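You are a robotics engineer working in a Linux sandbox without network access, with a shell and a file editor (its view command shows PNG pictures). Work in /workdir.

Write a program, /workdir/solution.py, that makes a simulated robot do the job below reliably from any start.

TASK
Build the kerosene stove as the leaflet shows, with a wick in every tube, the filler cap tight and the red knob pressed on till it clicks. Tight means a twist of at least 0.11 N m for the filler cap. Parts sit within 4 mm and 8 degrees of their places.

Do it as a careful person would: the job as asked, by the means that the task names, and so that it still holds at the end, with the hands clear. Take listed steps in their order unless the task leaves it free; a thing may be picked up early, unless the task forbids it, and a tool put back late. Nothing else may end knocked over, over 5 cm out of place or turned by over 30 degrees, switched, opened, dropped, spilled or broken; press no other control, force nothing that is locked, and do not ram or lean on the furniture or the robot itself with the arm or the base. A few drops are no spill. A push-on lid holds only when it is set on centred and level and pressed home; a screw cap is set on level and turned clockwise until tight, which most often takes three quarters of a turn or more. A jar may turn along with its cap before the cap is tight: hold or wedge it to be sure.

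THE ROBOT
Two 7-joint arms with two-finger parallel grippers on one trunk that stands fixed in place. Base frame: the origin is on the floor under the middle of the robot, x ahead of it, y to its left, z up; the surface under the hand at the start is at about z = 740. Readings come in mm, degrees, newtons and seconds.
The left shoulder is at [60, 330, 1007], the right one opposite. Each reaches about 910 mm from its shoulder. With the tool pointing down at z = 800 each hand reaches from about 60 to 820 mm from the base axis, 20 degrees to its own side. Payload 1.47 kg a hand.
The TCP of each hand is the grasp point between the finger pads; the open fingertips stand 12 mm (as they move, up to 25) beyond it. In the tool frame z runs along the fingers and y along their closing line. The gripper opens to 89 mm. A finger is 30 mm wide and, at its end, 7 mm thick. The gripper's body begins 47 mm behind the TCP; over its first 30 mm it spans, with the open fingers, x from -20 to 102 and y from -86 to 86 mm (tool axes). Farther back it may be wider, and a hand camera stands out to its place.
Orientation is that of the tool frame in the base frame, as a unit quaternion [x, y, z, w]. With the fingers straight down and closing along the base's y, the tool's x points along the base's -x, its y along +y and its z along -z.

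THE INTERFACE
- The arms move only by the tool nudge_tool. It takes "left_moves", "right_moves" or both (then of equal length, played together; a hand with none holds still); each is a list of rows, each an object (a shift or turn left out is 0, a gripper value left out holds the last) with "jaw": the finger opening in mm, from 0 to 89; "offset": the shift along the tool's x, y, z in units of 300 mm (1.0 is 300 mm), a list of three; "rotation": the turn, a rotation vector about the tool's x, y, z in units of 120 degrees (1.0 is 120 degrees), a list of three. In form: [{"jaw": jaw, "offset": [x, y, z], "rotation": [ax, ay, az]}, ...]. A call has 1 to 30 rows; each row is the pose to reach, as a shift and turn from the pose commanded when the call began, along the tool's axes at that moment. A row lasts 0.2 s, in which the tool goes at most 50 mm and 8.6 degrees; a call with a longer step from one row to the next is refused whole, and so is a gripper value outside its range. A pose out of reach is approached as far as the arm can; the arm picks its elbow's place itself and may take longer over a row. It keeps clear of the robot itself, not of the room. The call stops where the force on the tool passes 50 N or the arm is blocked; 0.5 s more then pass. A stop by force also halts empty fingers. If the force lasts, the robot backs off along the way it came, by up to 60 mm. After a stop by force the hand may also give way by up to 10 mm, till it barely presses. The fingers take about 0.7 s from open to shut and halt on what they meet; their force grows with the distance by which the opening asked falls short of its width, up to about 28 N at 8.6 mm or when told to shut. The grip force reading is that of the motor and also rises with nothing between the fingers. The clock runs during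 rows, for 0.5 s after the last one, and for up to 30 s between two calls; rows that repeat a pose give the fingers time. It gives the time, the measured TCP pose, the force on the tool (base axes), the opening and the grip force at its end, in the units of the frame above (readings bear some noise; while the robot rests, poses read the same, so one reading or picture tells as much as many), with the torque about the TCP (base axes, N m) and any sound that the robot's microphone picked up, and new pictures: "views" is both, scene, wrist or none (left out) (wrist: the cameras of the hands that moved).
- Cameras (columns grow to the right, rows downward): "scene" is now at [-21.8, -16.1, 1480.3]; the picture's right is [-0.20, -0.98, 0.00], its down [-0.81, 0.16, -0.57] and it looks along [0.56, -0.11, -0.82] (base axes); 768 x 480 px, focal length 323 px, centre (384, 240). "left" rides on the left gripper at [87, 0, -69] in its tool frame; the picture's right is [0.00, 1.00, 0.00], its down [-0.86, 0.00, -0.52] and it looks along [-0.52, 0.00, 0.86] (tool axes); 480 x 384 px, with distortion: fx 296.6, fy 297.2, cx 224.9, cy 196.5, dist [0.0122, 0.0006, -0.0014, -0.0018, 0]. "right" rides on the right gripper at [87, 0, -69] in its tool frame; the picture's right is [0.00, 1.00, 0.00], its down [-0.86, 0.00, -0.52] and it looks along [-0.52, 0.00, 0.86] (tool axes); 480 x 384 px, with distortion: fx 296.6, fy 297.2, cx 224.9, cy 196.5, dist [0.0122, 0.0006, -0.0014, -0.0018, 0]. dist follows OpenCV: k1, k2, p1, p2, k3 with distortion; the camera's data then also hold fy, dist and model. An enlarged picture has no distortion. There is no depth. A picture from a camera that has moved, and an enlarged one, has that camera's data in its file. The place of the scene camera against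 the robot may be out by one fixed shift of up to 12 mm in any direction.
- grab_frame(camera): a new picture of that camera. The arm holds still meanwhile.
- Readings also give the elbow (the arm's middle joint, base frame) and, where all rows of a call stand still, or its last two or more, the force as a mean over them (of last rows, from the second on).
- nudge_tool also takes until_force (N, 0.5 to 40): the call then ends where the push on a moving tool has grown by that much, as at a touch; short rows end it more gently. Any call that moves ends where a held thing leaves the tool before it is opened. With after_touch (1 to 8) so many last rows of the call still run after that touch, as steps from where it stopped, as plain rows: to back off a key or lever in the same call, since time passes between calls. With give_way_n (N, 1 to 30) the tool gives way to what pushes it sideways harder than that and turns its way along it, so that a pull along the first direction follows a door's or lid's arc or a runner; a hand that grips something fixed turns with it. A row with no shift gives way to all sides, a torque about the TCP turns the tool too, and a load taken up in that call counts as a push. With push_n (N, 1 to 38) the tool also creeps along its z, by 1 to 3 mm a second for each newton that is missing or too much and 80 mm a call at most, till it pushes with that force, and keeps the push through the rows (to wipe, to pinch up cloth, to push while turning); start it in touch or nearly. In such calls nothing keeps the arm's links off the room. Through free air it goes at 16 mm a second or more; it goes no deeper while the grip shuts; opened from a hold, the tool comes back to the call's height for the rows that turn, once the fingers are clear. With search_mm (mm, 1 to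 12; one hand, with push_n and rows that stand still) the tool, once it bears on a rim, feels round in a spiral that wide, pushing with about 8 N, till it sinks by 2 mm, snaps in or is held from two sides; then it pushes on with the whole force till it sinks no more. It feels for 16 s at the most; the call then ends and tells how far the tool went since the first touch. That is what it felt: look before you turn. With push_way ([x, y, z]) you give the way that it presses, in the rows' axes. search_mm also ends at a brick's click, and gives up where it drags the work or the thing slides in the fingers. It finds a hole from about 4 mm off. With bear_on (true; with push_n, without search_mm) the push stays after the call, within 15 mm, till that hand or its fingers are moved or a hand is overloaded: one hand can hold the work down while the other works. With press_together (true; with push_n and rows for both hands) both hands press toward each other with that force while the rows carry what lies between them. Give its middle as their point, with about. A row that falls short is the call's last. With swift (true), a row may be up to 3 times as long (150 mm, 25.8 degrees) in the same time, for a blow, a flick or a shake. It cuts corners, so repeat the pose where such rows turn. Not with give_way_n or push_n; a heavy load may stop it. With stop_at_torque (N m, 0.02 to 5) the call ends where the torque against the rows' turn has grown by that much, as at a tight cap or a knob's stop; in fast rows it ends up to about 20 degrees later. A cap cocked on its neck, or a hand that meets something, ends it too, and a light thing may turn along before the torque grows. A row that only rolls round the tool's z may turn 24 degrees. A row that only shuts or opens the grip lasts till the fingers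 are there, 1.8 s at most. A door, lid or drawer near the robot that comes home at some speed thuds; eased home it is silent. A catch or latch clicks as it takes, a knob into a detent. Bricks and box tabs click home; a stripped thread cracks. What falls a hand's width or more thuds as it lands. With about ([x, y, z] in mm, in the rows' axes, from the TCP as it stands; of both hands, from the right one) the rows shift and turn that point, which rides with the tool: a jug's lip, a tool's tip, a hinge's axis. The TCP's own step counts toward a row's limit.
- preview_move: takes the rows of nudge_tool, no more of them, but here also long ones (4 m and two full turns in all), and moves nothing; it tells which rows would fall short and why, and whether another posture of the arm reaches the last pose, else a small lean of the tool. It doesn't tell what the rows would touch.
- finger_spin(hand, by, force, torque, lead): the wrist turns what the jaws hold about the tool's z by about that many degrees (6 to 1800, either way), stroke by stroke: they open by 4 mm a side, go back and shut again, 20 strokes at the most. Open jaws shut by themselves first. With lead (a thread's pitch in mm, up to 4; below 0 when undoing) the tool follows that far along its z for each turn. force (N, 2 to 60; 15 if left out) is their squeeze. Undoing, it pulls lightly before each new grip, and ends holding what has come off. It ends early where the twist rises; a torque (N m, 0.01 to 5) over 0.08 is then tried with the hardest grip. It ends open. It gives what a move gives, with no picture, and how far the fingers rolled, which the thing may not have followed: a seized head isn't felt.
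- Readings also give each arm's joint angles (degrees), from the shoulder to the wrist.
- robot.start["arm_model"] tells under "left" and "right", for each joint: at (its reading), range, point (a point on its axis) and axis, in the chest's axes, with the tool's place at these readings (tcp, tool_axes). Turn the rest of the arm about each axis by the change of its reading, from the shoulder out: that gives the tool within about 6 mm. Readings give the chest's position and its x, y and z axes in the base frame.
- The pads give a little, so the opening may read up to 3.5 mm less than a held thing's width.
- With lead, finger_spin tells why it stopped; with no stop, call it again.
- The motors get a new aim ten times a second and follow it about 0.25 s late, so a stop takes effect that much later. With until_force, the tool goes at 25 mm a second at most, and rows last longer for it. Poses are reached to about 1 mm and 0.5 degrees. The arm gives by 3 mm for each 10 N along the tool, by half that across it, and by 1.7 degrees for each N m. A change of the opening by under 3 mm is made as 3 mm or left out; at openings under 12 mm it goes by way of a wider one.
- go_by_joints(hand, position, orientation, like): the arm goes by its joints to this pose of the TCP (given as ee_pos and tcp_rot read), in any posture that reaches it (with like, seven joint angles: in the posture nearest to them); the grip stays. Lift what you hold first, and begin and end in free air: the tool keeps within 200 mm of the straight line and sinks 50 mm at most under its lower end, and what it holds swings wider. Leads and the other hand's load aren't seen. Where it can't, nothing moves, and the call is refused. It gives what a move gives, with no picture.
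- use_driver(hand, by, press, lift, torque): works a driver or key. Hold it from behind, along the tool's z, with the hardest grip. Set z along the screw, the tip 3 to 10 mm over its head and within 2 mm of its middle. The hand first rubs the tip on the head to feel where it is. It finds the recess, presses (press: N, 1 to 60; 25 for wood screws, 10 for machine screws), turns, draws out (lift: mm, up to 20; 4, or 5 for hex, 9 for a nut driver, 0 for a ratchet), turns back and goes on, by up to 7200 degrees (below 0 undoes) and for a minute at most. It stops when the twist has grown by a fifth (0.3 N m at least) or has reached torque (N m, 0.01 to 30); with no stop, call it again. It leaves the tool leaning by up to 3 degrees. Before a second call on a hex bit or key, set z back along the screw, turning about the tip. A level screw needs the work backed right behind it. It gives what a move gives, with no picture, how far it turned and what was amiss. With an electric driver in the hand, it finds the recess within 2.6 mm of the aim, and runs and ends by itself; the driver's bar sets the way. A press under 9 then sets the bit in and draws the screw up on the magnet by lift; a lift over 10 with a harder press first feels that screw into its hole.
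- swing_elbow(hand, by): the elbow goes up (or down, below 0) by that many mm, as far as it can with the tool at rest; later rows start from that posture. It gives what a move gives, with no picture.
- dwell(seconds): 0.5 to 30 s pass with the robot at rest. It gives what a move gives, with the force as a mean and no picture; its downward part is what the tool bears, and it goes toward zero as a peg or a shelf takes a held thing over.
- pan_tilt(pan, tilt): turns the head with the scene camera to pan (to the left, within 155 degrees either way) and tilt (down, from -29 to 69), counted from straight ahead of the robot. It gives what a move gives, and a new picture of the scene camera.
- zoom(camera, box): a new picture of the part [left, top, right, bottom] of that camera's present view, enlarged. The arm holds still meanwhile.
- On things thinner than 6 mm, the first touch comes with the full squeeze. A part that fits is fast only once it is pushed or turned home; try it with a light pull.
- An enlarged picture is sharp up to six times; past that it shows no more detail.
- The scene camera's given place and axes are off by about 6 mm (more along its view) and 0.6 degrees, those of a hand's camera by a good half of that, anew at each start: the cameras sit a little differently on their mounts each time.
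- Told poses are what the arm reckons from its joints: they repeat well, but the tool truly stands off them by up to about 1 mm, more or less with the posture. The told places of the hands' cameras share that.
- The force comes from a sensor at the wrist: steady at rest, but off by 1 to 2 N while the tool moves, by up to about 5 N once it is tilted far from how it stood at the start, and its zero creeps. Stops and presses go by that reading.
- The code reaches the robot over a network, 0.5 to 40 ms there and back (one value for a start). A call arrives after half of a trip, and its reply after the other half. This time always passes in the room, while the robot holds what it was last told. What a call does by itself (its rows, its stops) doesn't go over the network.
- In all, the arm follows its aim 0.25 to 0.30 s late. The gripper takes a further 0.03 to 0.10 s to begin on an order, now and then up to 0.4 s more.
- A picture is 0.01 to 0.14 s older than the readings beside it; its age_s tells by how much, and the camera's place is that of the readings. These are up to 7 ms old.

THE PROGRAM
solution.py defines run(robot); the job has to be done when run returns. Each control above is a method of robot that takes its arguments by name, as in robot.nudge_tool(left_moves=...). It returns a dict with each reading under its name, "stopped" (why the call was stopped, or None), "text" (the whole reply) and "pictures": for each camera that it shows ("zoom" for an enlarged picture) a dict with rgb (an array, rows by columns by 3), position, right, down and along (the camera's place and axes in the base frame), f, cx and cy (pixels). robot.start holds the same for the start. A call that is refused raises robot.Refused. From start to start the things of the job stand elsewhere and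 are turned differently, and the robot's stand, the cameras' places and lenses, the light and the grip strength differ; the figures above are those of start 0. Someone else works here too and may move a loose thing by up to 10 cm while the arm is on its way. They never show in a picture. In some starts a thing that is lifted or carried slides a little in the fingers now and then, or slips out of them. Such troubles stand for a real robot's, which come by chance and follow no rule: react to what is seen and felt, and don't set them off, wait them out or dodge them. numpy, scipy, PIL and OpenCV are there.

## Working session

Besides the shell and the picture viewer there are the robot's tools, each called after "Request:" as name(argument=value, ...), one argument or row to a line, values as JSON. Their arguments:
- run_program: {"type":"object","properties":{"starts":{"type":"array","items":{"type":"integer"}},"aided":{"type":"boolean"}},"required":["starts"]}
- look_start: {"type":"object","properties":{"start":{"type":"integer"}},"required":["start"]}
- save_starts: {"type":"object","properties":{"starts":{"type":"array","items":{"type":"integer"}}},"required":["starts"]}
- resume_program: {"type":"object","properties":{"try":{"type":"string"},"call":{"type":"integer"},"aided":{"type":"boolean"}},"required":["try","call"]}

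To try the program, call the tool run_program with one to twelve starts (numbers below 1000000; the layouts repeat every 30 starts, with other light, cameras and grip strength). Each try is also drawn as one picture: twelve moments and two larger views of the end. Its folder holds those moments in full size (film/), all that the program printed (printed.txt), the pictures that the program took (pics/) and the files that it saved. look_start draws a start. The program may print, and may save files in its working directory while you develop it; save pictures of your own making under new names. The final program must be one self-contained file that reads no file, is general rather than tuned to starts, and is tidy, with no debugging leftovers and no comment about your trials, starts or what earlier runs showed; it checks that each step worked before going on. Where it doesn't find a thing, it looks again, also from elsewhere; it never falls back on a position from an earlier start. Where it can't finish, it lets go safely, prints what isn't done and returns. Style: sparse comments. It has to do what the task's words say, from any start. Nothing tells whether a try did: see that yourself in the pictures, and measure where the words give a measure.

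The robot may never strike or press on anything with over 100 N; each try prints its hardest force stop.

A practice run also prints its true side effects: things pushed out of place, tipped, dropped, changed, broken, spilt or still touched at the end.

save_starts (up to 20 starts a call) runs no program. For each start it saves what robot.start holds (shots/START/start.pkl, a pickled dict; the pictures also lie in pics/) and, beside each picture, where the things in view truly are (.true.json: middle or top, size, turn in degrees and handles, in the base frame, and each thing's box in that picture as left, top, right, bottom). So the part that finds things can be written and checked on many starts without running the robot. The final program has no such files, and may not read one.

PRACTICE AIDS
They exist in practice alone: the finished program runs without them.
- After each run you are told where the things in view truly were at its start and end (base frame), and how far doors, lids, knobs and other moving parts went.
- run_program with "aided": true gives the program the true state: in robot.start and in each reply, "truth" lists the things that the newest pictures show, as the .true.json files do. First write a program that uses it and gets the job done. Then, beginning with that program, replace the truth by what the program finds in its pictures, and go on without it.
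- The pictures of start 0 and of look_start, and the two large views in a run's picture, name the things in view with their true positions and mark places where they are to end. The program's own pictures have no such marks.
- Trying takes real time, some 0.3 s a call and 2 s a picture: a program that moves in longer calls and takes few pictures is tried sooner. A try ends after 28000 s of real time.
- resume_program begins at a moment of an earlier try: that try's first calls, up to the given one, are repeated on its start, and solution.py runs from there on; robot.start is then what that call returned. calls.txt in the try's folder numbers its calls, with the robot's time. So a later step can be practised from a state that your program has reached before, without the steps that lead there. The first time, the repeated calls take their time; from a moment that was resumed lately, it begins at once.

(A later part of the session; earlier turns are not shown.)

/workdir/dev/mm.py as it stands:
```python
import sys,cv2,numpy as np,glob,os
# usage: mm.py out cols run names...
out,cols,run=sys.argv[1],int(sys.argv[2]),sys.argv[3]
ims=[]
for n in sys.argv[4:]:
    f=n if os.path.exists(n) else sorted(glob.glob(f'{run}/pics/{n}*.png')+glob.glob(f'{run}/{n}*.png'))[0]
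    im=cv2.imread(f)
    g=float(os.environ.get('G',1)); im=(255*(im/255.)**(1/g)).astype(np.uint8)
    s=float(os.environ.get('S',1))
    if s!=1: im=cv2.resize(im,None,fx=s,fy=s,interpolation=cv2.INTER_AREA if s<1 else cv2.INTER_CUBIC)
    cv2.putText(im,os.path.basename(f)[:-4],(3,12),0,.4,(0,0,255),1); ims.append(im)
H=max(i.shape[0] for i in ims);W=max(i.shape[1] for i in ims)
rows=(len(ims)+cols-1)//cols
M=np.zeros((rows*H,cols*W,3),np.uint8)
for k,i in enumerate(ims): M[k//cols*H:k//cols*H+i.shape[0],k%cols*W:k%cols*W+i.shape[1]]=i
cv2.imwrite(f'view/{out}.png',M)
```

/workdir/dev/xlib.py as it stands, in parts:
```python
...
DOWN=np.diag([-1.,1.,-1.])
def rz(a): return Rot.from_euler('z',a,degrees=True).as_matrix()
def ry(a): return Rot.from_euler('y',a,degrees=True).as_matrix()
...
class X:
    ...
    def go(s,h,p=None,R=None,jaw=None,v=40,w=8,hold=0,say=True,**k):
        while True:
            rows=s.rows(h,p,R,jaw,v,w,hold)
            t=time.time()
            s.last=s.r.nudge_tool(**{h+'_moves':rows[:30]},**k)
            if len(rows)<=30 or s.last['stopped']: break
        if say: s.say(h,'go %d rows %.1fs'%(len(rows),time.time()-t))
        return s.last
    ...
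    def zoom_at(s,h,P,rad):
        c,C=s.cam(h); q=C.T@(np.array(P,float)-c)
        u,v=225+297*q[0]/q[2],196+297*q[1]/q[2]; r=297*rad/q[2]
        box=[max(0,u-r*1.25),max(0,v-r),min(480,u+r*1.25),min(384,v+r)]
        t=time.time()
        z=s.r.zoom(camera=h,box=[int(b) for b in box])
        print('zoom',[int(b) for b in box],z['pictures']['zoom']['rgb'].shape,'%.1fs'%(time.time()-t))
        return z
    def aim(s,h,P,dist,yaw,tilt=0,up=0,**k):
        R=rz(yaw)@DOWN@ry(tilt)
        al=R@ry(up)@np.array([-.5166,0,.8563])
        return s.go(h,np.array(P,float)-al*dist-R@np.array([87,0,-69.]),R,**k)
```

View /workdir/view/a.png

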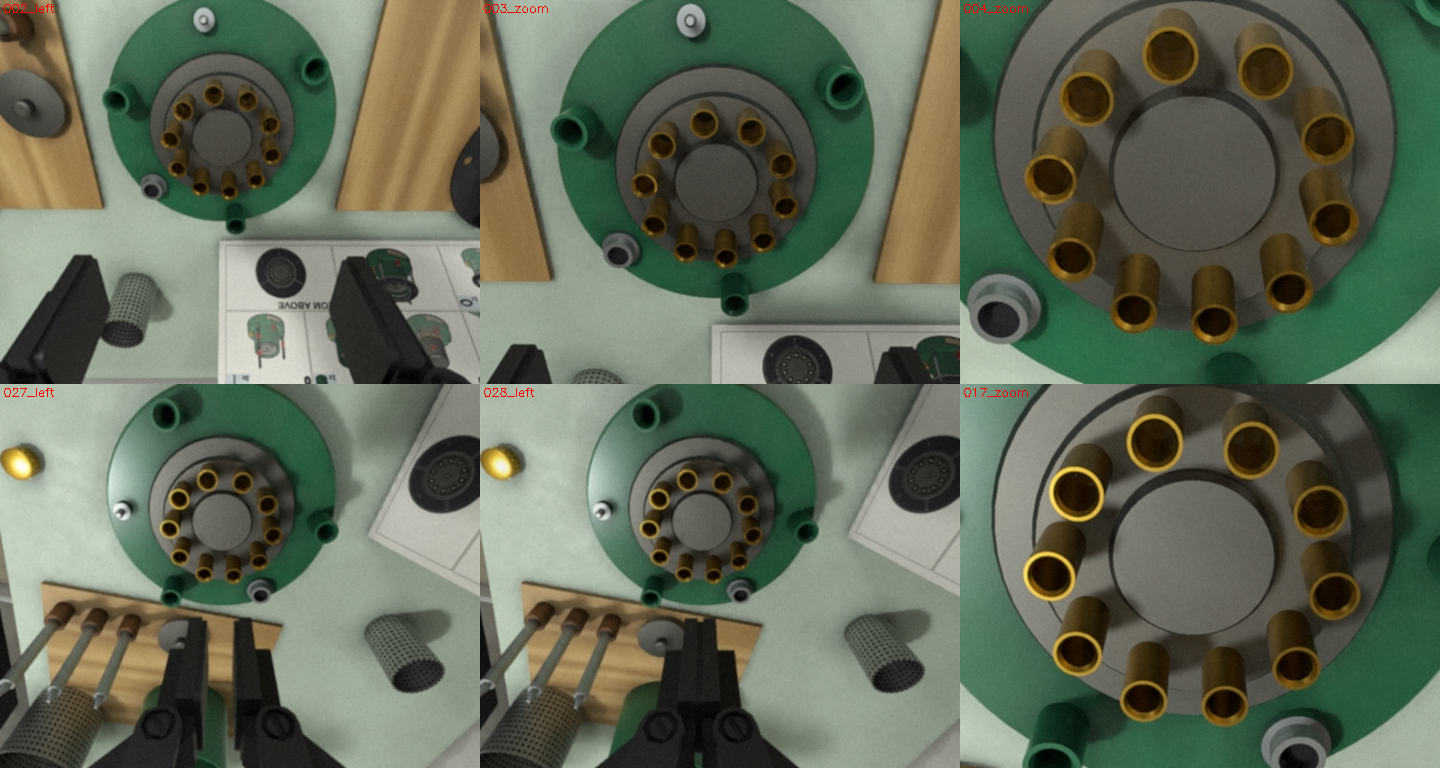

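```bash
cd /workdir; cat dev/xlib.py > solution.py; cat >> solution.py <<'E'
def run(robot):
    x=X(robot); T=[476,62,825]
    def shot(h,P,d,yaw,tilt,rads,up=10):
        R=rz(yaw)@DOWN@ry(tilt)
        x.aim(h,P,d,yaw,tilt,up=up,hold=3)
        for r in rads:
            if isinstance(r,tuple): x.zoom_at(h,r[0],r[1])
            else: x.zoom_at(h,P,r)
    x.go('right',[400,-330,1050],rz(30)@DOWN)
    for yaw,tilt,d in ((0,0,260),(0,15,260),(60,0,260),(120,0,280),(180,0,280),(240,0,280),(240,20,300),(120,20,300),(0,-20,260),(0,0,190)):
        shot('left',T,d,yaw,tilt,[125,60])
    x.go('left',[350,300,1000])
    W=[316,375,780]
    for yaw,tilt in ((0,0),(90,0),(180,0),(90,20)):
        shot('left',W,230,yaw,tilt,[100,([316,315,780],45)])
    x.go('left',[350,300,1050])
    for yaw,tilt in ((0,0),(90,0),(180,0),(90,20)):
        shot('left',[500,410,760],330,yaw,tilt,[130])
    x.go('left',[350,300,1000])
    for yaw,tilt in ((0,0),(90,0),(180,0)):
        shot('left',[290,110,750],270,yaw,tilt,[90,([292,162,750],28),([288,62,750],28)])
    x.go('left',[350,350,1050])
    for P,d,r in (([345,-130,830],300,90),([463,-140,760],330,50),([298,-350,810],300,90),([493,-308,820],330,110)):
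        for yaw in (30,120,210):
            shot('right',P,d,yaw,0,[r])
    for yaw in (10,70):
        x.go('right',[500,-200,1050])
        shot('right',[754,-74,790],280,yaw,0,[70],up=0)
E
```

```text
(no output)
```

Request:
run_program(
  starts=[1],
)

```text
start 1: the program ran to its end; ended at 108 s after 97 calls; force stops 0; side effects: none; picture: runs/006_start1/film.png
truly, at the start (base frame, mm): stove tank middle [476.0, 62.0, 790.0], turned -81.0 degrees; wick middle [295.0, 455.0, 776.0], turned -90.0 degrees; wick middle [295.0, 415.0, 776.0], turned -90.0 degrees; wick middle [295.0, 375.0, 776.0], turned -90.0 degrees; wick middle [295.0, 335.0, 776.0], turned -90.0 degrees; wick middle [295.0, 295.0, 776.0], turned -90.0 degrees; wick middle [337.0, 455.0, 776.0], turned -90.0 degrees; wick middle [337.0, 415.0, 776.0], turned -90.0 degrees; wick middle [337.0, 375.0, 776.0], turned -90.0 degrees; wick middle [337.0, 335.0, 776.0], turned -90.0 degrees; wick middle [337.0, 295.0, 776.0], turned -90.0 degrees; inner sleeve middle [754.0, -74.0, 782.0], turned 17.0 degrees; outer sleeve middle [298.0, -350.0, 797.0], turned 171.0 degrees; heat shield middle [493.0, -308.0, 806.0], turned 175.0 degrees; flame spreader middle [463.0, -140.0, 762.0], turned -90.0 degrees; stove leg middle [300.0, -130.0, 818.0], turned -90.0 degrees
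truly, at the end (base frame, mm): stove tank middle [476.0, 62.0, 790.0], turned -81.0 degrees; wick middle [295.0, 455.0, 776.0], turned -90.0 degrees; wick middle [295.0, 415.0, 776.0], turned -90.0 degrees; wick middle [295.0, 375.0, 776.0], turned -90.0 degrees; wick middle [295.0, 335.0, 776.0], turned -90.0 degrees; wick middle [295.0, 295.0, 776.0], turned -90.0 degrees; wick middle [337.0, 455.0, 776.0], turned -90.0 degrees; wick middle [337.0, 415.0, 776.0], turned -90.0 degrees; wick middle [337.0, 375.0, 776.0], turned -90.0 degrees; wick middle [337.0, 335.0, 776.0], turned -90.0 degrees; wick middle [337.0, 295.0, 776.0], turned -90.0 degrees; inner sleeve middle [754.0, -74.0, 782.0], turned 17.0 degrees; outer sleeve middle [298.0, -350.0, 797.0], turned 171.0 degrees; heat shield middle [493.0, -308.0, 806.0], turned 175.0 degrees; flame spreader middle [463.0, -140.0, 762.0], turned -90.0 degrees; stove leg middle [300.0, -130.0, 818.0], turned -90.0 degrees
20 rows 0.3s t 89.2 right [458.1, -161.9, 999.2] [-0.621, 0.784, 0.0, -0.003] F [-0.1, 0.1, 0.2] T [0.0, -0.01, 0.01] w 88.7 0.1 q [155.7, -105.7, -37.8, 111.7, -86.8, 144.0, -175.3] None
zoom [166, 90, 282, 182] (384, 480, 3) 0.3s
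go 10 rows 0.7s t 91.8 right [279.3, -360.7, 1019.9] [-0.26, 0.966, -0.001, 0.001] F [0.1, 0.0, 0.1] T [0.01, 0.02, 0.01] w 88.7 0.0 q [108.1, -105.9, -28.7, 139.0, -45.6, 139.5, -131.3] None
zoom [112, 53, 338, 234] (384, 480, 3) 0.3s
go 15 rows 0.7s t 94.2 right [299.6, -365.2, 1020.2] [0.719, -0.695, 0.0, -0.002] F [0.1, 0.0, 0.3] T [0.0, 0.02, 0.0] w 88.7 0.0 q [131.8, -114.5, -18.0, 132.7, -45.4, 156.4, -175.5] None
zoom [112, 46, 341, 229] (384, 480, 3) 0.5s
go 18 rows 0.3s t 95.0 right [299.5, -365.3, 1020.2] [0.719, -0.695, 0.001, -0.002] F [0.1, 0.1, 0.2] T [-0.01, 0.02, 0.01] w 88.7 0.0 q [131.7, -114.5, -18.0, 132.7, -45.4, 156.4, -175.5] None
zoom [112, 46, 341, 229] (384, 480, 3) 0.3s
go 11 rows 0.7s t 97.8 right [465.5, -324.7, 1058.8] [-0.257, 0.966, -0.003, 0.001] F [0.1, -0.1, 0.3] T [0.01, 0.02, 0.0] w 88.7 0.0 q [134.6, -97.5, -33.3, 107.4, -77.6, 146.3, -145.3] None
zoom [101, 43, 352, 244] (384, 480, 3) 0.3s
go 15 rows 0.5s t 99.5 right [479.3, -328.6, 1058.9] [-0.488, 0.873, 0.001, -0.002] F [0.1, 0.1, 0.0] T [-0.01, 0.0, 0.0] w 88.7 0.0 q [142.9, -101.3, -26.4, 104.5, -85.7, 154.1, -175.2] None
zoom [96, 36, 350, 239] (384, 480, 3) 0.4s
go 22 rows 0.3s t 100.3 right [479.3, -328.5, 1058.9] [-0.488, 0.873, 0.001, -0.002] F [0.0, 0.1, 0.0] T [-0.01, 0.0, 0.01] w 88.7 0.1 q [142.9, -101.3, -26.4, 104.5, -85.7, 154.1, -175.2] None
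zoom [96, 36, 350, 239] (384, 480, 3) 0.3s
go 4 rows 0.4s t 101.8 right [499.9, -199.2, 1050.0] [-0.488, 0.873, 0.001, -0.002] F [0.1, -0.3, 0.2] T [0.05, 0.02, 0.0] w 88.7 0.0 q [153.2, -95.9, -36.6, 99.3, -86.9, 143.7, -167.1] None
go 10 rows 0.6s t 104.1 right [690.2, -88.2, 965.2] [-0.104, 0.995, 0.003, 0.001] F [0.1, 0.4, 0.1] T [-0.02, 0.02, 0.0] w 88.7 0.0 q [175.6, -71.7, -85.3, 44.0, -80.0, 106.1, -150.1] None
zoom [134, 127, 315, 272] (384, 480, 3) 0.3s
go 6 rows 0.5s t 106.0 right [499.6, -200.3, 1049.8] [-0.103, 0.995, 0.002, 0.002] F [-0.2, 0.0, 0.4] T [0.01, -0.02, 0.0] w 88.7 0.0 q [129.8, -70.3, -60.1, 102.2, -62.4, 112.5, -128.9] None
go 11 rows 0.7s t 107.6 right [638.6, -157.3, 997.7] [-0.391, 0.92, 0.002, -0.001] F [0.3, 0.5, 0.3] T [-0.06, 0.04, 0.01] w 88.7 0.1 q [155.4, -77.3, -67.2, 71.2, -84.3, 115.4, -175.5] None
zoom [129, 180, 276, 297] (384, 480, 3) 0.3s
```

```bash
cd /workdir; d=$(ls -d runs/* | tail -1); echo $d; grep -v ^zoom $d/printed.txt | sed 's/F \[.*\] w/w/' | cut -c1-190; ls $d/pics | grep png | sed 's/_zoom.png//' | tr '\n' ' '
```

```text
runs/006_start1
go 7 rows 0.7s t 2.8 right [400.0, -329.9, 1049.9] [-0.257, 0.966, -0.001, 0.001] w 88.7 0.0 q [71.0, -49.3, -47.6, 126.6, -34.2, 91.1, -175.2] None
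go 10 rows 0.6s t 5.4 left [469.0, 62.7, 999.1] [0.001, 1.0, 0.0, 0.001] w 88.7 0.1 q [135.9, -16.9, -94.9, 108.2, -17.9, 71.2, -133.4] None
go 5 rows 0.3s t 7.0 left [514.9, 61.8, 993.8] [-0.002, 0.991, 0.0, -0.13] w 88.7 0.1 q [162.1, -37.8, -114.2, 81.2, -23.2, 92.9, -132.7] None
go 11 rows 0.6s t 9.8 left [472.3, 56.3, 998.8] [-0.5, 0.866, 0.001, -0.001] w 88.7 0.0 q [151.3, -9.0, -114.0, 106.9, -8.7, 69.8, -79.9] None
go 11 rows 0.6s t 12.6 left [483.0, 49.6, 1016.7] [0.866, -0.501, -0.001, 0.002] w 88.7 0.0 q [156.2, -11.7, -117.5, 101.6, -10.5, 73.4, -18.8] None
go 11 rows 0.6s t 15.4 left [489.7, 62.5, 1017.4] [1.0, 0.001, 0.001, 0.001] w 88.7 0.1 q [154.4, -10.7, -117.7, 102.1, -9.9, 73.0, 39.3] None
go 11 rows 0.6s t 18.2 left [483.1, 73.8, 1017.6] [0.866, 0.499, 0.002, 0.001] w 88.7 0.1 q [151.0, -6.6, -116.8, 104.8, -6.4, 72.1, 95.9] None
go 6 rows 0.4s t 20.0 left [449.9, 16.7, 1030.1] [0.852, 0.492, 0.152, -0.088] w 88.7 0.1 q [169.3, -19.1, -111.2, 95.8, -35.3, 88.5, 123.1] None
go 19 rows 1.0s t 24.4 left [449.8, 107.1, 1030.4] [0.853, -0.493, 0.148, 0.088] w 88.7 0.0 q [115.0, -64.5, -61.2, 125.9, -55.7, 76.2, 9.6] None
go 19 rows 1.0s t 28.9 left [410.5, 62.0, 986.1] [-0.003, 0.985, -0.003, 0.175] w 88.7 0.1 q [134.4, -65.0, -62.3, 129.7, -73.6, 93.2, -89.4] None
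go 6 rows 0.4s t 30.6 left [494.3, 62.4, 932.7] [0.0, 1.0, 0.003, 0.0] w 88.7 0.1 q [145.9, -70.0, -78.1, 105.2, -67.6, 96.0, -105.7] None
go 8 rows 0.5s t 32.9 left [350.2, 300.7, 1000.3] [0.0, 1.0, 0.003, 0.001] w 88.7 0.0 q [98.1, -85.3, -46.9, 137.2, -52.9, 113.8, -114.8] None
go 6 rows 0.4s t 34.6 left [320.9, 374.8, 925.6] [0.001, 1.0, 0.001, -0.002] w 88.7 0.1 q [78.6, -98.9, -53.3, 150.3, -61.1, 115.5, -127.5] None
go 15 rows 0.8s t 38.2 left [316.0, 379.0, 925.6] [-0.706, 0.708, -0.002, 0.001] w 88.7 0.1 q [64.5, -84.0, -53.8, 153.1, -54.6, 99.7, -47.5] None
go 15 rows 0.8s t 41.8 left [312.0, 375.4, 925.8] [1.0, 0.001, -0.004, -0.001] w 88.7 0.0 q [49.3, -66.1, -48.4, 155.5, -43.3, 83.7, 31.3] None
go 15 rows 0.8s t 45.5 left [316.1, 428.2, 915.1] [0.697, -0.695, 0.125, 0.125] w 88.7 0.2 q [55.2, -97.3, -64.1, 145.6, -53.1, 101.7, -62.2] None
go 5 rows 0.4s t 47.2 left [349.1, 299.8, 1050.3] [0.697, -0.695, 0.125, 0.124] w 88.7 0.0 q [77.7, -78.2, -46.9, 135.0, -34.8, 94.5, -42.4] None
go 15 rows 0.8s t 50.8 left [467.8, 409.9, 999.3] [-0.001, 1.0, 0.001, 0.001] w 88.7 0.1 q [98.7, -83.6, -56.5, 116.8, -67.5, 116.1, -137.3] None
go 15 rows 0.8s t 54.4 left [500.8, 378.1, 998.9] [-0.705, 0.709, 0.001, -0.001] w 88.7 0.0 q [99.6, -69.6, -65.1, 112.6, -60.8, 103.4, -50.0] None
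go 15 rows 0.8s t 58.0 left [531.8, 409.7, 998.8] [1.0, -0.001, 0.001, 0.002] w 88.7 0.0 q [96.3, -55.3, -75.0, 106.8, -52.5, 92.0, 28.5] None
go 15 rows 0.9s t 61.5 left [499.4, 462.2, 995.2] [0.699, -0.695, 0.122, 0.12] w 88.7 0.1 q [91.0, -81.6, -65.1, 104.7, -55.8, 103.4, -63.5] None
go 6 rows 0.5s t 63.5 left [349.0, 300.2, 1000.1] [0.699, -0.695, 0.122, 0.119] w 88.7 0.0 q [79.8, -87.6, -51.7, 141.5, -44.1, 95.4, -38.4] None
go 15 rows 0.9s t 67.0 left [279.0, 110.4, 934.3] [0.002, 1.0, -0.002, -0.003] w 88.7 0.1 q [126.2, -76.4, -58.6, 144.3, -56.3, 95.7, -83.9] None
go 15 rows 0.8s t 70.7 left [290.7, 99.3, 932.4] [-0.706, 0.708, 0.0, 0.004] w 88.7 0.0 q [116.7, -56.8, -58.5, 143.9, -46.9, 79.6, -4.1] None
go 15 rows 0.8s t 74.3 left [300.0, 110.0, 932.9] [1.0, 0.002, 0.0, 0.003] w 88.7 0.0 q [98.6, -42.1, -49.7, 146.1, -33.4, 67.8, 71.4] None
go 7 rows 0.5s t 76.3 left [349.7, 349.9, 1050.2] [1.0, 0.001, 0.0, 0.004] w 88.7 0.0 q [75.0, -67.1, -43.1, 131.8, -40.1, 103.7, 43.5] None
go 9 rows 0.7s t 78.8 right [326.0, -140.7, 1041.2] [-0.261, 0.965, 0.003, -0.002] w 88.7 0.1 q [89.7, -42.0, -39.4, 131.1, -24.9, 84.2, -149.4] None
go 15 rows 1.0s t 82.4 right [351.0, -148.4, 1041.1] [0.803, -0.595, 0.001, -0.001] w 88.7 0.0 q [171.3, -107.6, -23.8, 118.3, -69.4, 155.7, -175.5] None
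go 16 rows 0.2s t 83.2 right [351.0, -148.4, 1041.0] [0.803, -0.595, 0.001, -0.001] w 88.7 0.0 q [171.3, -107.6, -23.8, 118.3, -69.4, 155.7, -175.5] None
go 13 rows 0.8s t 86.4 right [435.8, -156.1, 998.9] [-0.26, 0.966, 0.0, -0.001] w 88.7 0.0 q [142.9, -94.4, -49.5, 115.8, -74.2, 128.2, -127.5] None
go 15 rows 0.6s t 88.4 right [458.0, -161.4, 999.0] [-0.622, 0.783, 0.002, -0.002] w 88.7 0.0 q [155.8, -105.9, -37.7, 111.8, -86.8, 143.9, -175.4] None
go 20 rows 0.3s t 89.2 right [458.1, -161.9, 999.2] [-0.621, 0.784, 0.0, -0.003] w 88.7 0.1 q [155.7, -105.7, -37.8, 111.7, -86.8, 144.0, -175.3] None
go 10 rows 0.7s t 91.8 right [279.3, -360.7, 1019.9] [-0.26, 0.966, -0.001, 0.001] w 88.7 0.0 q [108.1, -105.9, -28.7, 139.0, -45.6, 139.5, -131.3] None
go 15 rows 0.7s t 94.2 right [299.6, -365.2, 1020.2] [0.719, -0.695, 0.0, -0.002] w 88.7 0.0 q [131.8, -114.5, -18.0, 132.7, -45.4, 156.4, -175.5] None
go 18 rows 0.3s t 95.0 right [299.5, -365.3, 1020.2] [0.719, -0.695, 0.001, -0.002] w 88.7 0.0 q [131.7, -114.5, -18.0, 132.7, -45.4, 156.4, -175.5] None
go 11 rows 0.7s t 97.8 right [465.5, -324.7, 1058.8] [-0.257, 0.966, -0.003, 0.001] w 88.7 0.0 q [134.6, -97.5, -33.3, 107.4, -77.6, 146.3, -145.3] None
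go 15 rows 0.5s t 99.5 right [479.3, -328.6, 1058.9] [-0.488, 0.873, 0.001, -0.002] w 88.7 0.0 q [142.9, -101.3, -26.4, 104.5, -85.7, 154.1, -175.2] None
go 22 rows 0.3s t 100.3 right [479.3, -328.5, 1058.9] [-0.488, 0.873, 0.001, -0.002] w 88.7 0.1 q [142.9, -101.3, -26.4, 104.5, -85.7, 154.1, -175.2] None
go 4 rows 0.4s t 101.8 right [499.9, -199.2, 1050.0] [-0.488, 0.873, 0.001, -0.002] w 88.7 0.0 q [153.2, -95.9, -36.6, 99.3, -86.9, 143.7, -167.1] None
go 10 rows 0.6s t 104.1 right [690.2, -88.2, 965.2] [-0.104, 0.995, 0.003, 0.001] w 88.7 0.0 q [175.6, -71.7, -85.3, 44.0, -80.0, 106.1, -150.1] None
go 6 rows 0.5s t 106.0 right [499.6, -200.3, 1049.8] [-0.103, 0.995, 0.002, 0.002] w 88.7 0.0 q [129.8, -70.3, -60.1, 102.2, -62.4, 112.5, -128.9] None
go 11 rows 0.7s t 107.6 right [638.6, -157.3, 997.7] [-0.391, 0.92, 0.002, -0.001] w 88.7 0.1 q [155.4, -77.3, -67.2, 71.2, -84.3, 115.4, -175.5] None
000_left.png 000_right.png 000_scene.png 004 005 007 008 010 011 014 015 017 018 021 022 024 025 028 029 031 032 035 036 039 040 043 044 046 047 050 051 055 057 060 062 066 067 068 071 072 073 075 076 077 081 084 086 088 091 093 095 098 100 102 105 107 110 114 
```

```bash
cd /workdir; G=1.4 python3 dev/mm.py a 3 runs/006_start1 007 021 024 036 044 046 047 055 057 ; G=1.4 python3 dev/mm.py b 3 runs/006_start1 062 067 068 081 088 091 098 105 110
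```

```text
(no output)
```

View /workdir/view/a.png

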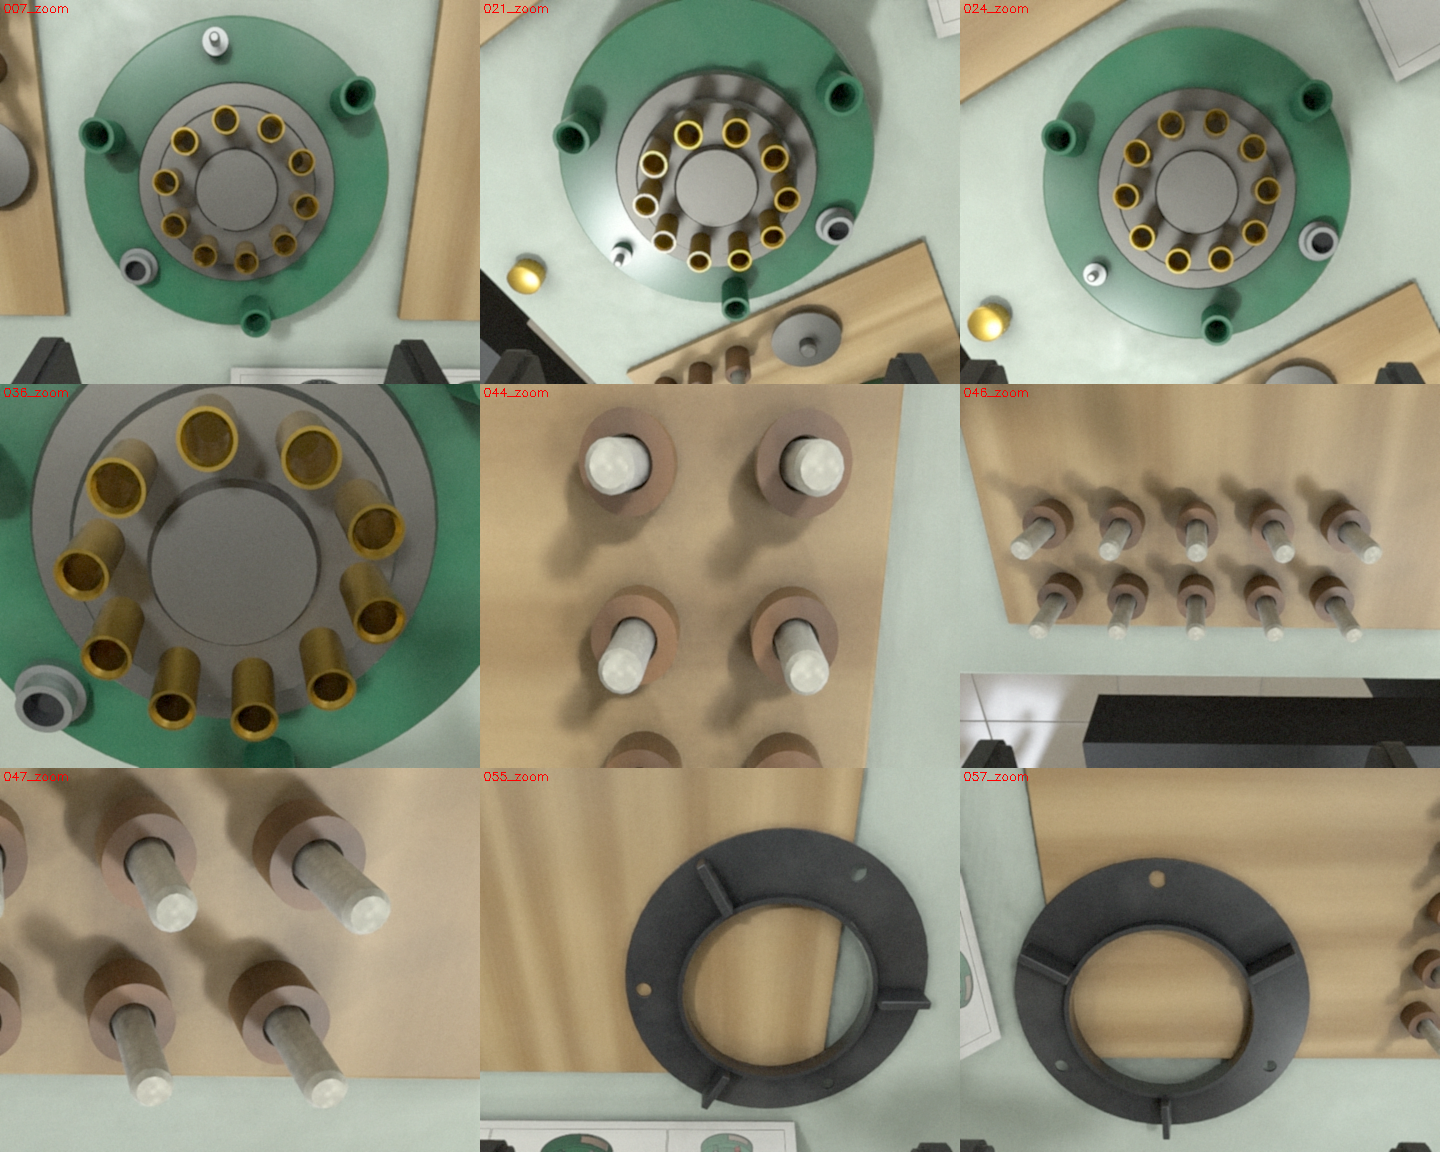

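View /workdir/view/b.png

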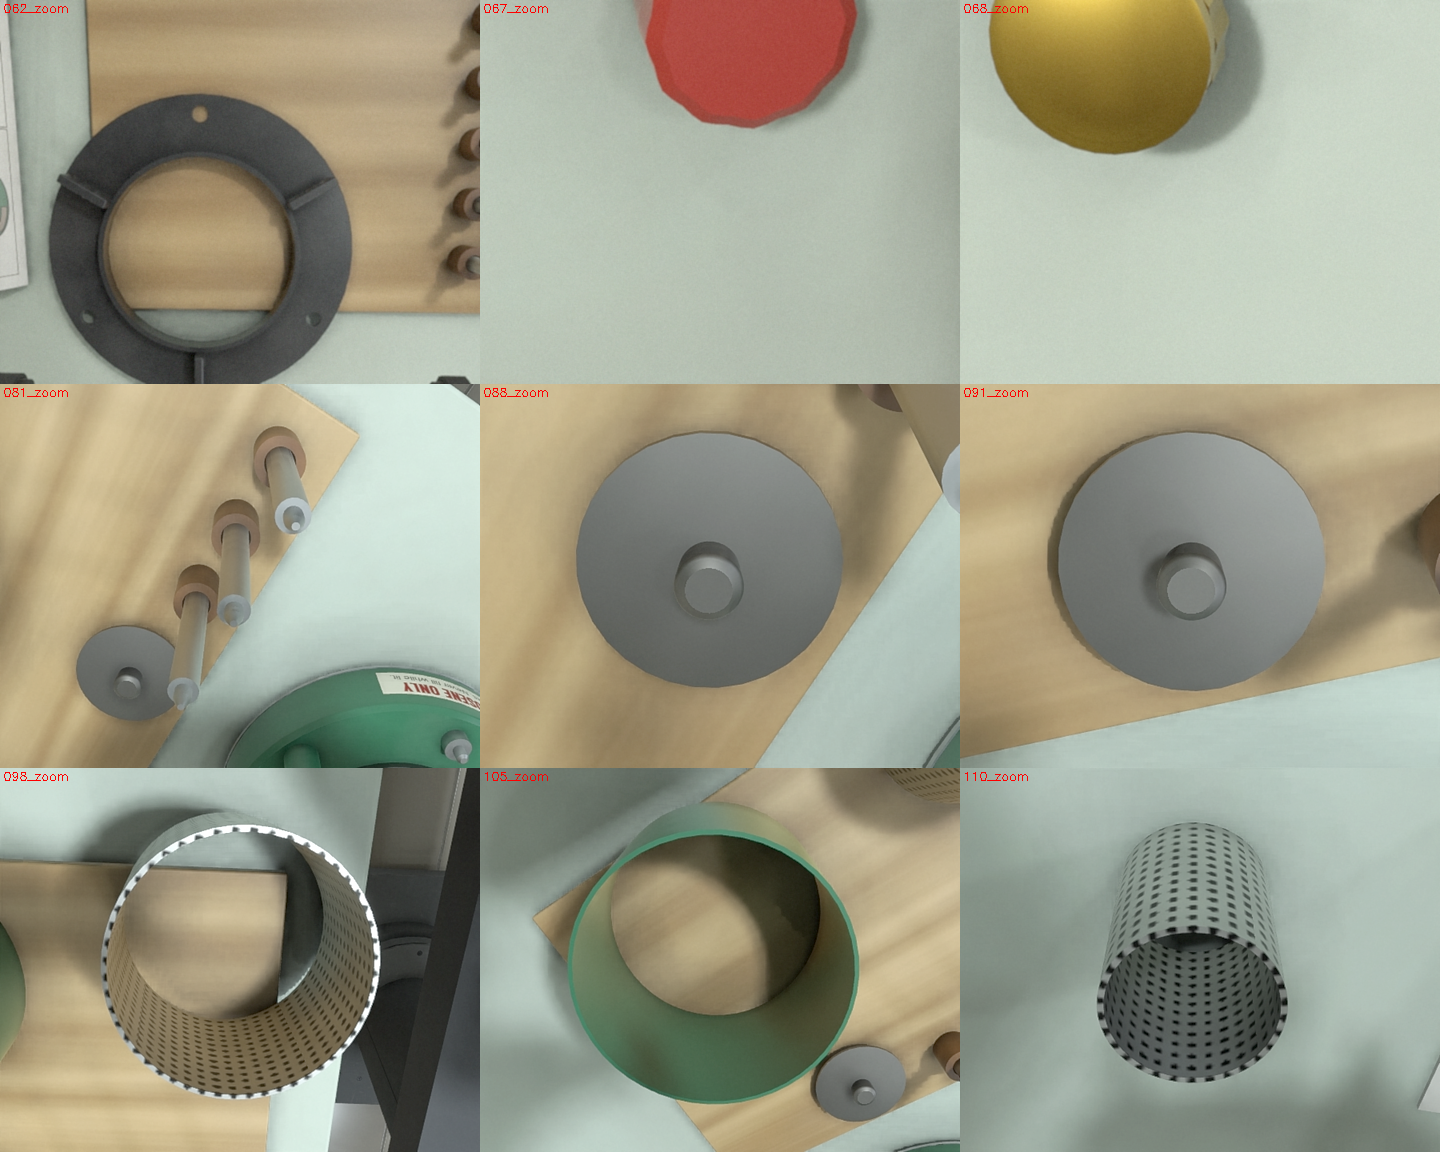

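```bash
cd /workdir; cat > dev/meas.py <<'E'
import numpy as np, cv2, json, glob
from scipy.spatial.transform import Rotation as Rot
from scipy.optimize import least_squares
def rv(v): return Rot.from_rotvec(np.radians(v)).as_matrix()
def load(run,n):
    f=sorted(glob.glob(f'{run}/pics/{n}*.png'))[0]
    d=json.load(open(f[:-4]+'.json')); d['rgb']=cv2.imread(f)[:,:,::-1].copy(); return d
class V:
    def __init__(s,d):
        s.d=d; s.img=cv2.GaussianBlur(np.sqrt(d['rgb'].astype(np.float32)/255),(0,0),0.8)
        C=np.column_stack([d['right'],d['down'],d['along']]); u,_,vt=np.linalg.svd(C); s.C0=u@vt; s.c0=np.array(d['position']); s.fix(np.zeros(6))
    def fix(s,e):
        s.c=s.c0+s.C0@e[:3]; s.C=s.C0@rv(e[3:]); return s
    def px(s,P):
        q=(P-s.c)@s.C; return q[...,:2]/q[...,2:]*s.d['f']+[s.d['cx']-.5,s.d['cy']-.5]
    def plane(s,uv,z):
        uv=np.array(uv,float); r=np.concatenate([(uv-[s.d['cx']-.5,s.d['cy']-.5])/s.d['f'],np.ones(uv.shape[:-1]+(1,))],-1)@s.C.T
        return s.c+r*((z-s.c[2])/r[...,2:])
    def at(s,uv): return cv2.remap(s.img,uv[...,0].astype(np.float32),uv[...,1].astype(np.float32),cv2.INTER_LINEAR,borderMode=cv2.BORDER_REPLICATE)
    def ortho(s,c,half,res):
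        a=np.arange(-half,half,res); X,Y=np.meshgrid(-a,-a,indexing='ij')
        P=np.stack([c[0]+X,c[1]+Y,0*X+c[2]],-1); return (s.at(s.px(P))**2*255).astype(np.uint8)
def hidden(P,O,solids):
    d=O-P; d=d/np.linalg.norm(d,axis=1,keepdims=True); out=np.zeros(len(P),bool)
    for x,y,ro,ri,z0,z1 in solids:
        q=P[:,:2]-[x,y]; a=(d[:,:2]**2).sum(1)+1e-12; b=(q*d[:,:2]).sum(1); c=(q*q).sum(1)
        t0,t1=np.sort([(z0-P[:,2])/d[:,2],(z1-P[:,2])/d[:,2]],0); t0=np.maximum(t0,0)
        def L(r):
            h=np.sqrt(np.maximum(b*b-a*(c-r*r),0)); return np.maximum(np.minimum((-b+h)/a,t1)-np.maximum((-b-h)/a,t0),0)
        out|=L(ro-.15)-(L(ri+.15) if ri else 0)>.3
    return out
def circ(x,y,z,r,n):
    a=(np.arange(n)+.5)*2*np.pi/n; return np.stack([x+r*np.cos(a),y+r*np.sin(a),z+0*a],1),np.stack([-np.sin(a),np.cos(a),0*a],1)
def sides(O,x,y,r,z0,z1,n):
    d=O[:2]-[x,y]; a=np.arctan2(d[1],d[0]); h=np.arccos(min(1,r/np.linalg.norm(d))); z=np.linspace(z0,z1,n)
    P=np.vstack([np.stack([x+r*np.cos(a+s*h)+0*z,y+r*np.sin(a+s*h)+0*z,z],1) for s in(1,-1)]); return P,np.tile([0,0,1.],(2*n,1))
def fit(views,names,x0,model,free,widths=(8,5,3,2,2),draw=None,prior={}):
    """model(d,O_local)->(curves,solids); pose d: x,y,z,yaw,(tx,ty); e0..e5"""
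    d=dict(x0)
    def pose(d): return np.array([d['x'],d['y'],d['z']]),rv([d.get('tx',0),d.get('ty',0),0])@rv([0,0,d['yaw']])
    def pts(d,v,vis=False):
        v.fix(np.array([d.get('e%d'%i,0) for i in range(6)])); p,R=pose(d); O=(v.c-p)@R
        cur,sol=model(d,O); P=np.vstack([c[0] for c in cur]); T=np.vstack([c[1] for c in cur]); uv=v.px(P@R.T+p)+v.shift
        if not vis: return uv
        t=v.px((P+.1*T)@R.T+p)+v.shift-uv; n=t[:,::-1]*[1,-1]; n/=np.linalg.norm(n,axis=1,keepdims=True)+1e-9
        H,W=v.img.shape[:2]
        return uv,n,~hidden(P,O,sol)&(uv>4).all(1)&(uv<[W-5,H-5]).all(1)
    for v in views: v.shift=getattr(v,'shift',np.zeros(2))
    for it,w in enumerate(widths):
        obs=[]
        for v in views:
            uv,n,ok=pts(d,v,True); s=np.arange(-w-1,w+1.1,.5)
            pr=v.at(uv[:,None]+s[None,:,None]*n[:,None]); g=np.linalg.norm(pr[:,2:]-pr[:,:-2],axis=2); s=s[1:-1]
            pk=np.zeros_like(g); pk[:,1:-1]=g[:,1:-1]*((g[:,1:-1]>=g[:,2:])&(g[:,1:-1]>=g[:,:-2]))
            k=np.clip((np.sqrt(pk)*np.exp(-.5*(s/w)**2*2)).argmax(1),1,len(s)-2); i=np.arange(len(k))
            a,b,c=g[i,k-1],g[i,k],g[i,k+1]; off=s[k]+.5*np.clip(.5*(a-c)/(a-2*b+c-1e-9),-1,1)
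            ok&=pk[i,k]>.012; obs.append((ok,(uv+off[:,None]*n)[ok],n[ok],np.sqrt(b/(b+.03))[ok]))
        nf=len(free); sh=it>=2
        def res(z):
            dd={**d,**dict(zip(free,z))}; out=[]
            for j,(v,(ok,q,n,wt)) in enumerate(zip(views,obs)):
                if sh: v.shift=z[nf+2*j:nf+2*j+2]
                out.append(((pts(dd,v)[ok]-q)*n).sum(1)*wt)
            out.append([(dd[k]-m)/s for k,(m,s) in prior.items()])
            if sh: out.append(z[nf:]*.7)
            return np.concatenate(out)
        z0=np.r_[[d.get(k,0) for k in free],np.concatenate([v.shift for v in views]) if sh else []]
        r=least_squares(res,z0,loss='cauchy',f_scale=max(.5,w/4),max_nfev=6,diff_step=None,x_scale=1.); res(r.x)
        d.update(zip(free,r.x))
    print('rms',np.median(np.abs(r.fun)).round(3),{k:round(float(d[k]),2) for k in free}); print('shift',[v.shift.round(1).tolist() for v in views])
    if draw:
        ims=[]
        for j in draw:
            v=views[j]; uv,n,ok=pts(d,v,True); im=cv2.resize((v.img*255).astype(np.uint8)[:,:,::-1],None,fx=1.6,fy=1.6,interpolation=cv2.INTER_CUBIC)
            for q in uv[ok]: im[int(round((q[1]+.5)*1.6-.5)),int(round((q[0]+.5)*1.6-.5))]=(0,0,255)
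            ims.append(im)
        cv2.imwrite('view/fit.png',np.hstack(ims))
    return d
E
cat > dev/m_tank.py <<'E'
import sys; sys.path.insert(0,'dev')
from meas import *
run='runs/006_start1'
vs=[V(load(run,n)) for n in '004 007 010 014 017 021 024 028 031 035 005 008 011 015 018 022 025 029 032 036'.split()]
# rough triangulation helper
def tri(obs):
    A=0;b=0
    for n,uv in obs:
        v=V(load(run,n)); r=v.plane(uv,0)-v.c; r/=np.linalg.norm(r); M=np.eye(3)-np.outer(r,r); A=A+M; b=b+M@v.c
    P=np.linalg.solve(A,b); q=P[:2]-[476,62]; return P.round(1),np.hypot(*q).round(1),((np.degrees(np.arctan2(q[1],q[0]))+171)%360).round(1)
print('boss',tri([('007',(237,190)),('021',(236,188)),('024',(237,191))]))
print('spindle tip',tri([('007',(214,37)),('021',(138,259)),('024',(135,275))]))
print('spindle base',tri([('007',(215,43)),('021',(141,255)),('024',(134,274))]))
print('neck',tri([('007',(136,270)),('021',(359,230)),('024',(362,242))]))
print('sock180',tri([('007',(255,322)),('021',(362,94)),('024',(356,97))]))
print('tube0',tri([('007',(225,119)),('021',(184,241)),('024',(182,238))]))
v=vs[1]
print(np.linalg.norm(v.plane([(196,190),(278,190)],820)[:,:2]-[476,62],axis=1),np.linalg.norm(v.plane([(139,185),(334,185)],805)[:,:2]-[476,62],axis=1),np.linalg.norm(v.plane([(85,175),(388,175)],795)[:,:2]-[476,62],axis=1))
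E
python3 dev/m_tank.py;  G=1.6 S=2 python3 dev/mm.py a 1 runs/004_start1 007
```

```text
boss (array([475.6,  61.2, 820.2]), np.float64(0.9), np.float64(53.0))
spindle tip (array([382.8,  46.7, 810.2]), np.float64(94.4), np.float64(0.4))
spindle base (array([383.9,  47.1, 806.6]), np.float64(93.3), np.float64(0.2))
neck (array([533.3, -11.5, 814.4]), np.float64(93.1), np.float64(118.9))
sock180 (array([569. ,  74.5, 823.8]), np.float64(93.8), np.float64(178.7))
tube0 (array([432.2,  53.9, 841.4]), np.float64(44.6), np.float64(1.5))
[29.37335987 25.02007885] [70.65970862 65.4509343 ] [111.66884853 106.32960065]
```

View /workdir/view/a.png

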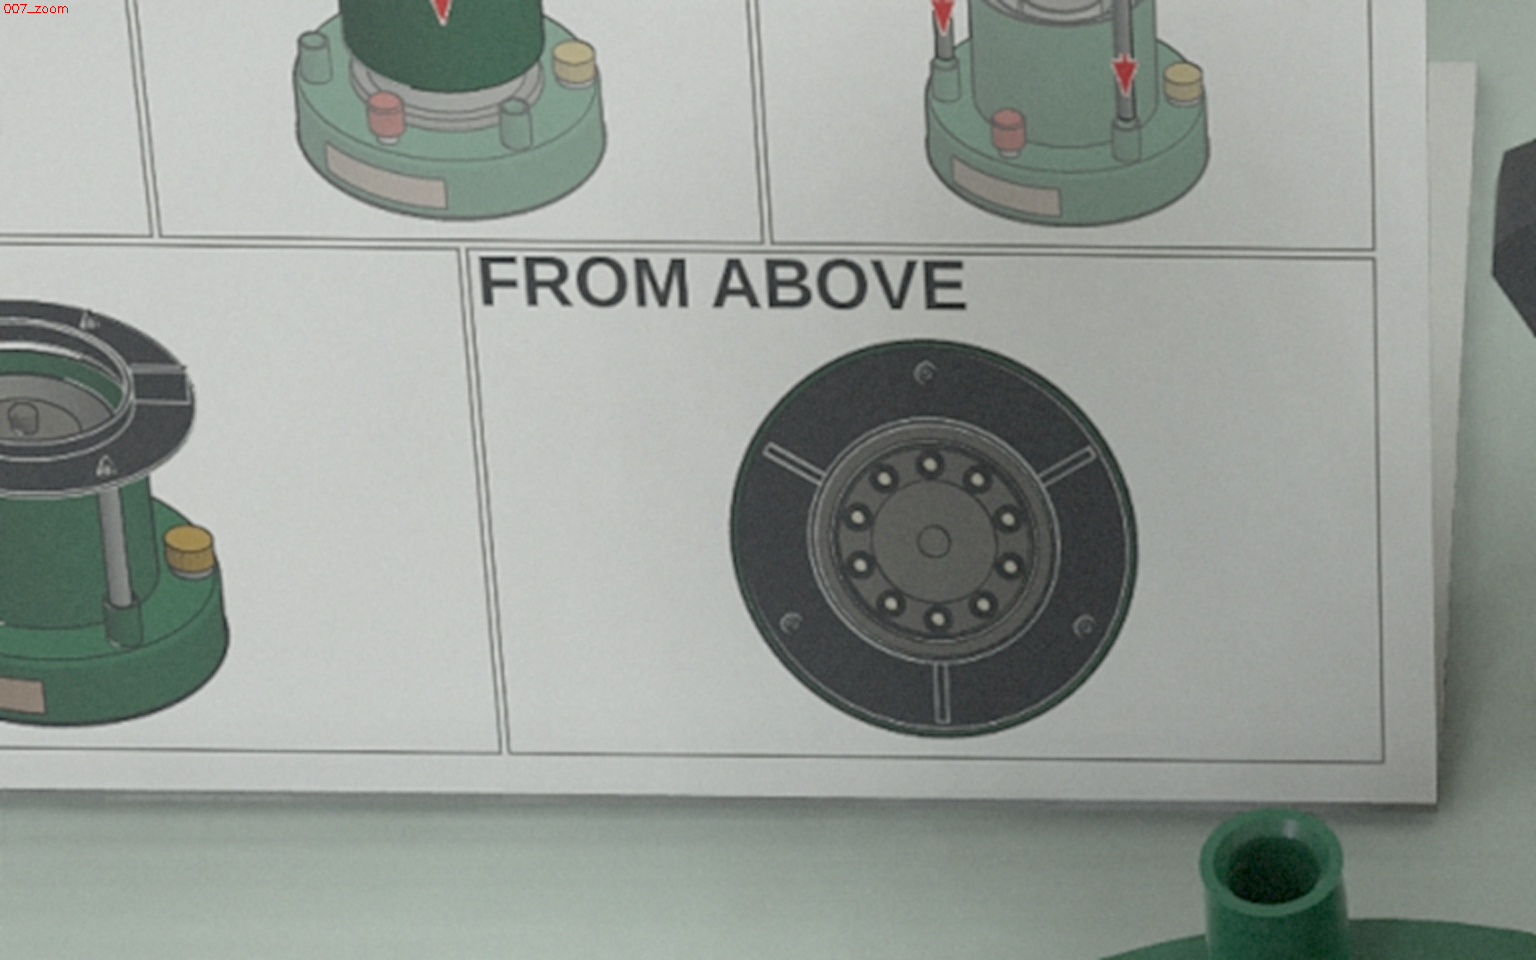

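```bash
cd /workdir; cat > dev/m_tank.py <<'E'
import sys,pickle; sys.path.insert(0,'dev')
from meas import *
run='runs/006_start1'
vs=[V(load(run,n)) for n in '004 007 010 014 017 021 024 028 031 035 005 008 011 015 018 022 025 029 032 036'.split()]
def pol(r,a): return r*np.cos(np.radians(a)),r*np.sin(np.radians(a))
def model(d,O,full=True):
    cur=[];sol=[]
    for k in range(10):
        x,y=pol(d['Rt'],36*k); cur+=[circ(x,y,101,d['to'],16),circ(x,y,101-d['tc'],d['ti'],12),sides(O,x,y,d['to'],d['z2']+2,99,4)]; sol.append((x,y,d['to'],d['ti']+.8,d['z2'],101))
    cur+=[circ(0,0,d['z3'],d['r3'],60),circ(0,0,d['z1'],d['r1'],90),circ(0,0,d['z0'],d['r0'],120)]
    sol+=[(0,0,d['r3'],0,0,d['z3']),(0,0,d['r2'],0,0,d['z2']),(0,0,d['r1'],0,0,d['z1']),(0,0,d['r0'],0,0,d['z0'])]
    if d['full']:
        cur+=[circ(0,0,d['z2'],d['r2'],90)]
        for a in (60,180,300):
            x,y=pol(d['Rs'],a); cur+=[circ(x,y,d['sz'],d['so'],24),sides(O,x,y,d['so'],d['z0']+5,d['sz']-2,4)]; sol.append((x,y,d['so'],7.5,0,d['sz']))
        x,y=pol(d['Rn'],d['an']); cur+=[circ(x,y,d['nz'],d['no'],24),circ(x,y,d['nz'],d['ni'],24),circ(x,y,d['nz0'],d['nr0'],24)]; sol+=[(x,y,d['no'],d['ni'],0,d['nz']),(x,y,d['nr0'],0,0,d['nz0'])]
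        x,y=pol(d['Rp'],0); cur+=[circ(x,y,d['pz'],d['pr'],24)]; sol+=[(x,y,d['pr'],0,0,d['pz'])]
    return cur,sol
d=dict(x=475.6,y=61.2,z=740,yaw=-171,Rt=44.5,to=7.5,ti=5.6,tc=1.5,z3=80,r3=27,z2=73,r2=54,z1=65,r1=68,z0=56,r0=109,Rs=93.5,sz=84,so=11,Rn=93.3,an=120,nz=75,no=9.5,ni=7,nz0=66,nr0=13,Rp=93.5,pz=66,pr=8,full=0)
E=['e%d'%i for i in range(6)]
d=fit(vs[:10],0,d,model,['x','y','yaw','Rt','z3','r3','z1','r1','z0','r0']+E,widths=(10,6,4,3),prior={e:(0,3 if i<3 else .4) for i,e in enumerate(E)})
d['full']=1
d=fit(vs,0,d,model,[k for k in d if k not in('z','full')],widths=(5,4,3,2,2),draw=[0,5,],prior={e:(0,3 if i<3 else .4) for i,e in enumerate(E)})
pickle.dump(d,open('dev/tank.pkl','wb'))
E
time python3 dev/m_tank.py
```

```text
rms 0.505 {'x': 475.42, 'y': 61.3, 'yaw': -171.78, 'Rt': 46.71, 'z3': 77.05, 'r3': 27.88, 'z1': 60.7, 'r1': 71.81, 'z0': 47.91, 'r0': 116.92, 'e0': 1.44, 'e1': 1.58, 'e2': -13.32, 'e3': 0.09, 'e4': 0.17, 'e5': -0.04}
shift [[-0.0, 2.1], [-0.0, 1.5], [-1.2, 1.3], [-0.7, -0.0], [0.7, -0.7], [1.5, 0.3], [1.6, 0.1], [-0.2, -0.6], [-0.0, 2.9], [0.3, 3.3]]
rms 0.3 {'x': 476.12, 'y': 61.3, 'yaw': -171.04, 'Rt': 44.06, 'to': 6.58, 'ti': 6.59, 'tc': 0.0, 'z3': 78.38, 'r3': 26.65, 'z2': 70.65, 'r2': 53.31, 'z1': 62.36, 'r1': 68.68, 'z0': 49.96, 'r0': 111.9, 'Rs': 90.96, 'sz': 82.93, 'so': 10.44, 'Rn': 91.96, 'an': 120.32, 'nz': 71.24, 'no': 9.2, 'ni': 9.11, 'nz0': 61.21, 'nr0': 12.41, 'Rp': 94.21, 'pz': 64.23, 'pr': 8.22, 'e0': 1.07, 'e1': -0.73, 'e2': -1.46, 'e3': 0.08, 'e4': 0.32, 'e5': -0.44}
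shift [[0.1, 0.8], [0.2, 0.5], [-0.2, 0.5], [0.2, -0.0], [0.7, -0.4], [0.9, 0.2], [1.2, 0.2], [1.0, -0.3], [-0.1, 1.3], [-0.2, 1.1], [0.0, 1.2], [0.1, 1.0], [-0.5, 0.6], [0.2, -0.1], [1.3, -0.8], [1.6, 0.0], [2.2, 0.4], [1.9, -0.6], [-0.3, 1.2], [-0.4, 1.3]]
real	0m47.946s
user	0m52.428s
sys	0m0.326s
```

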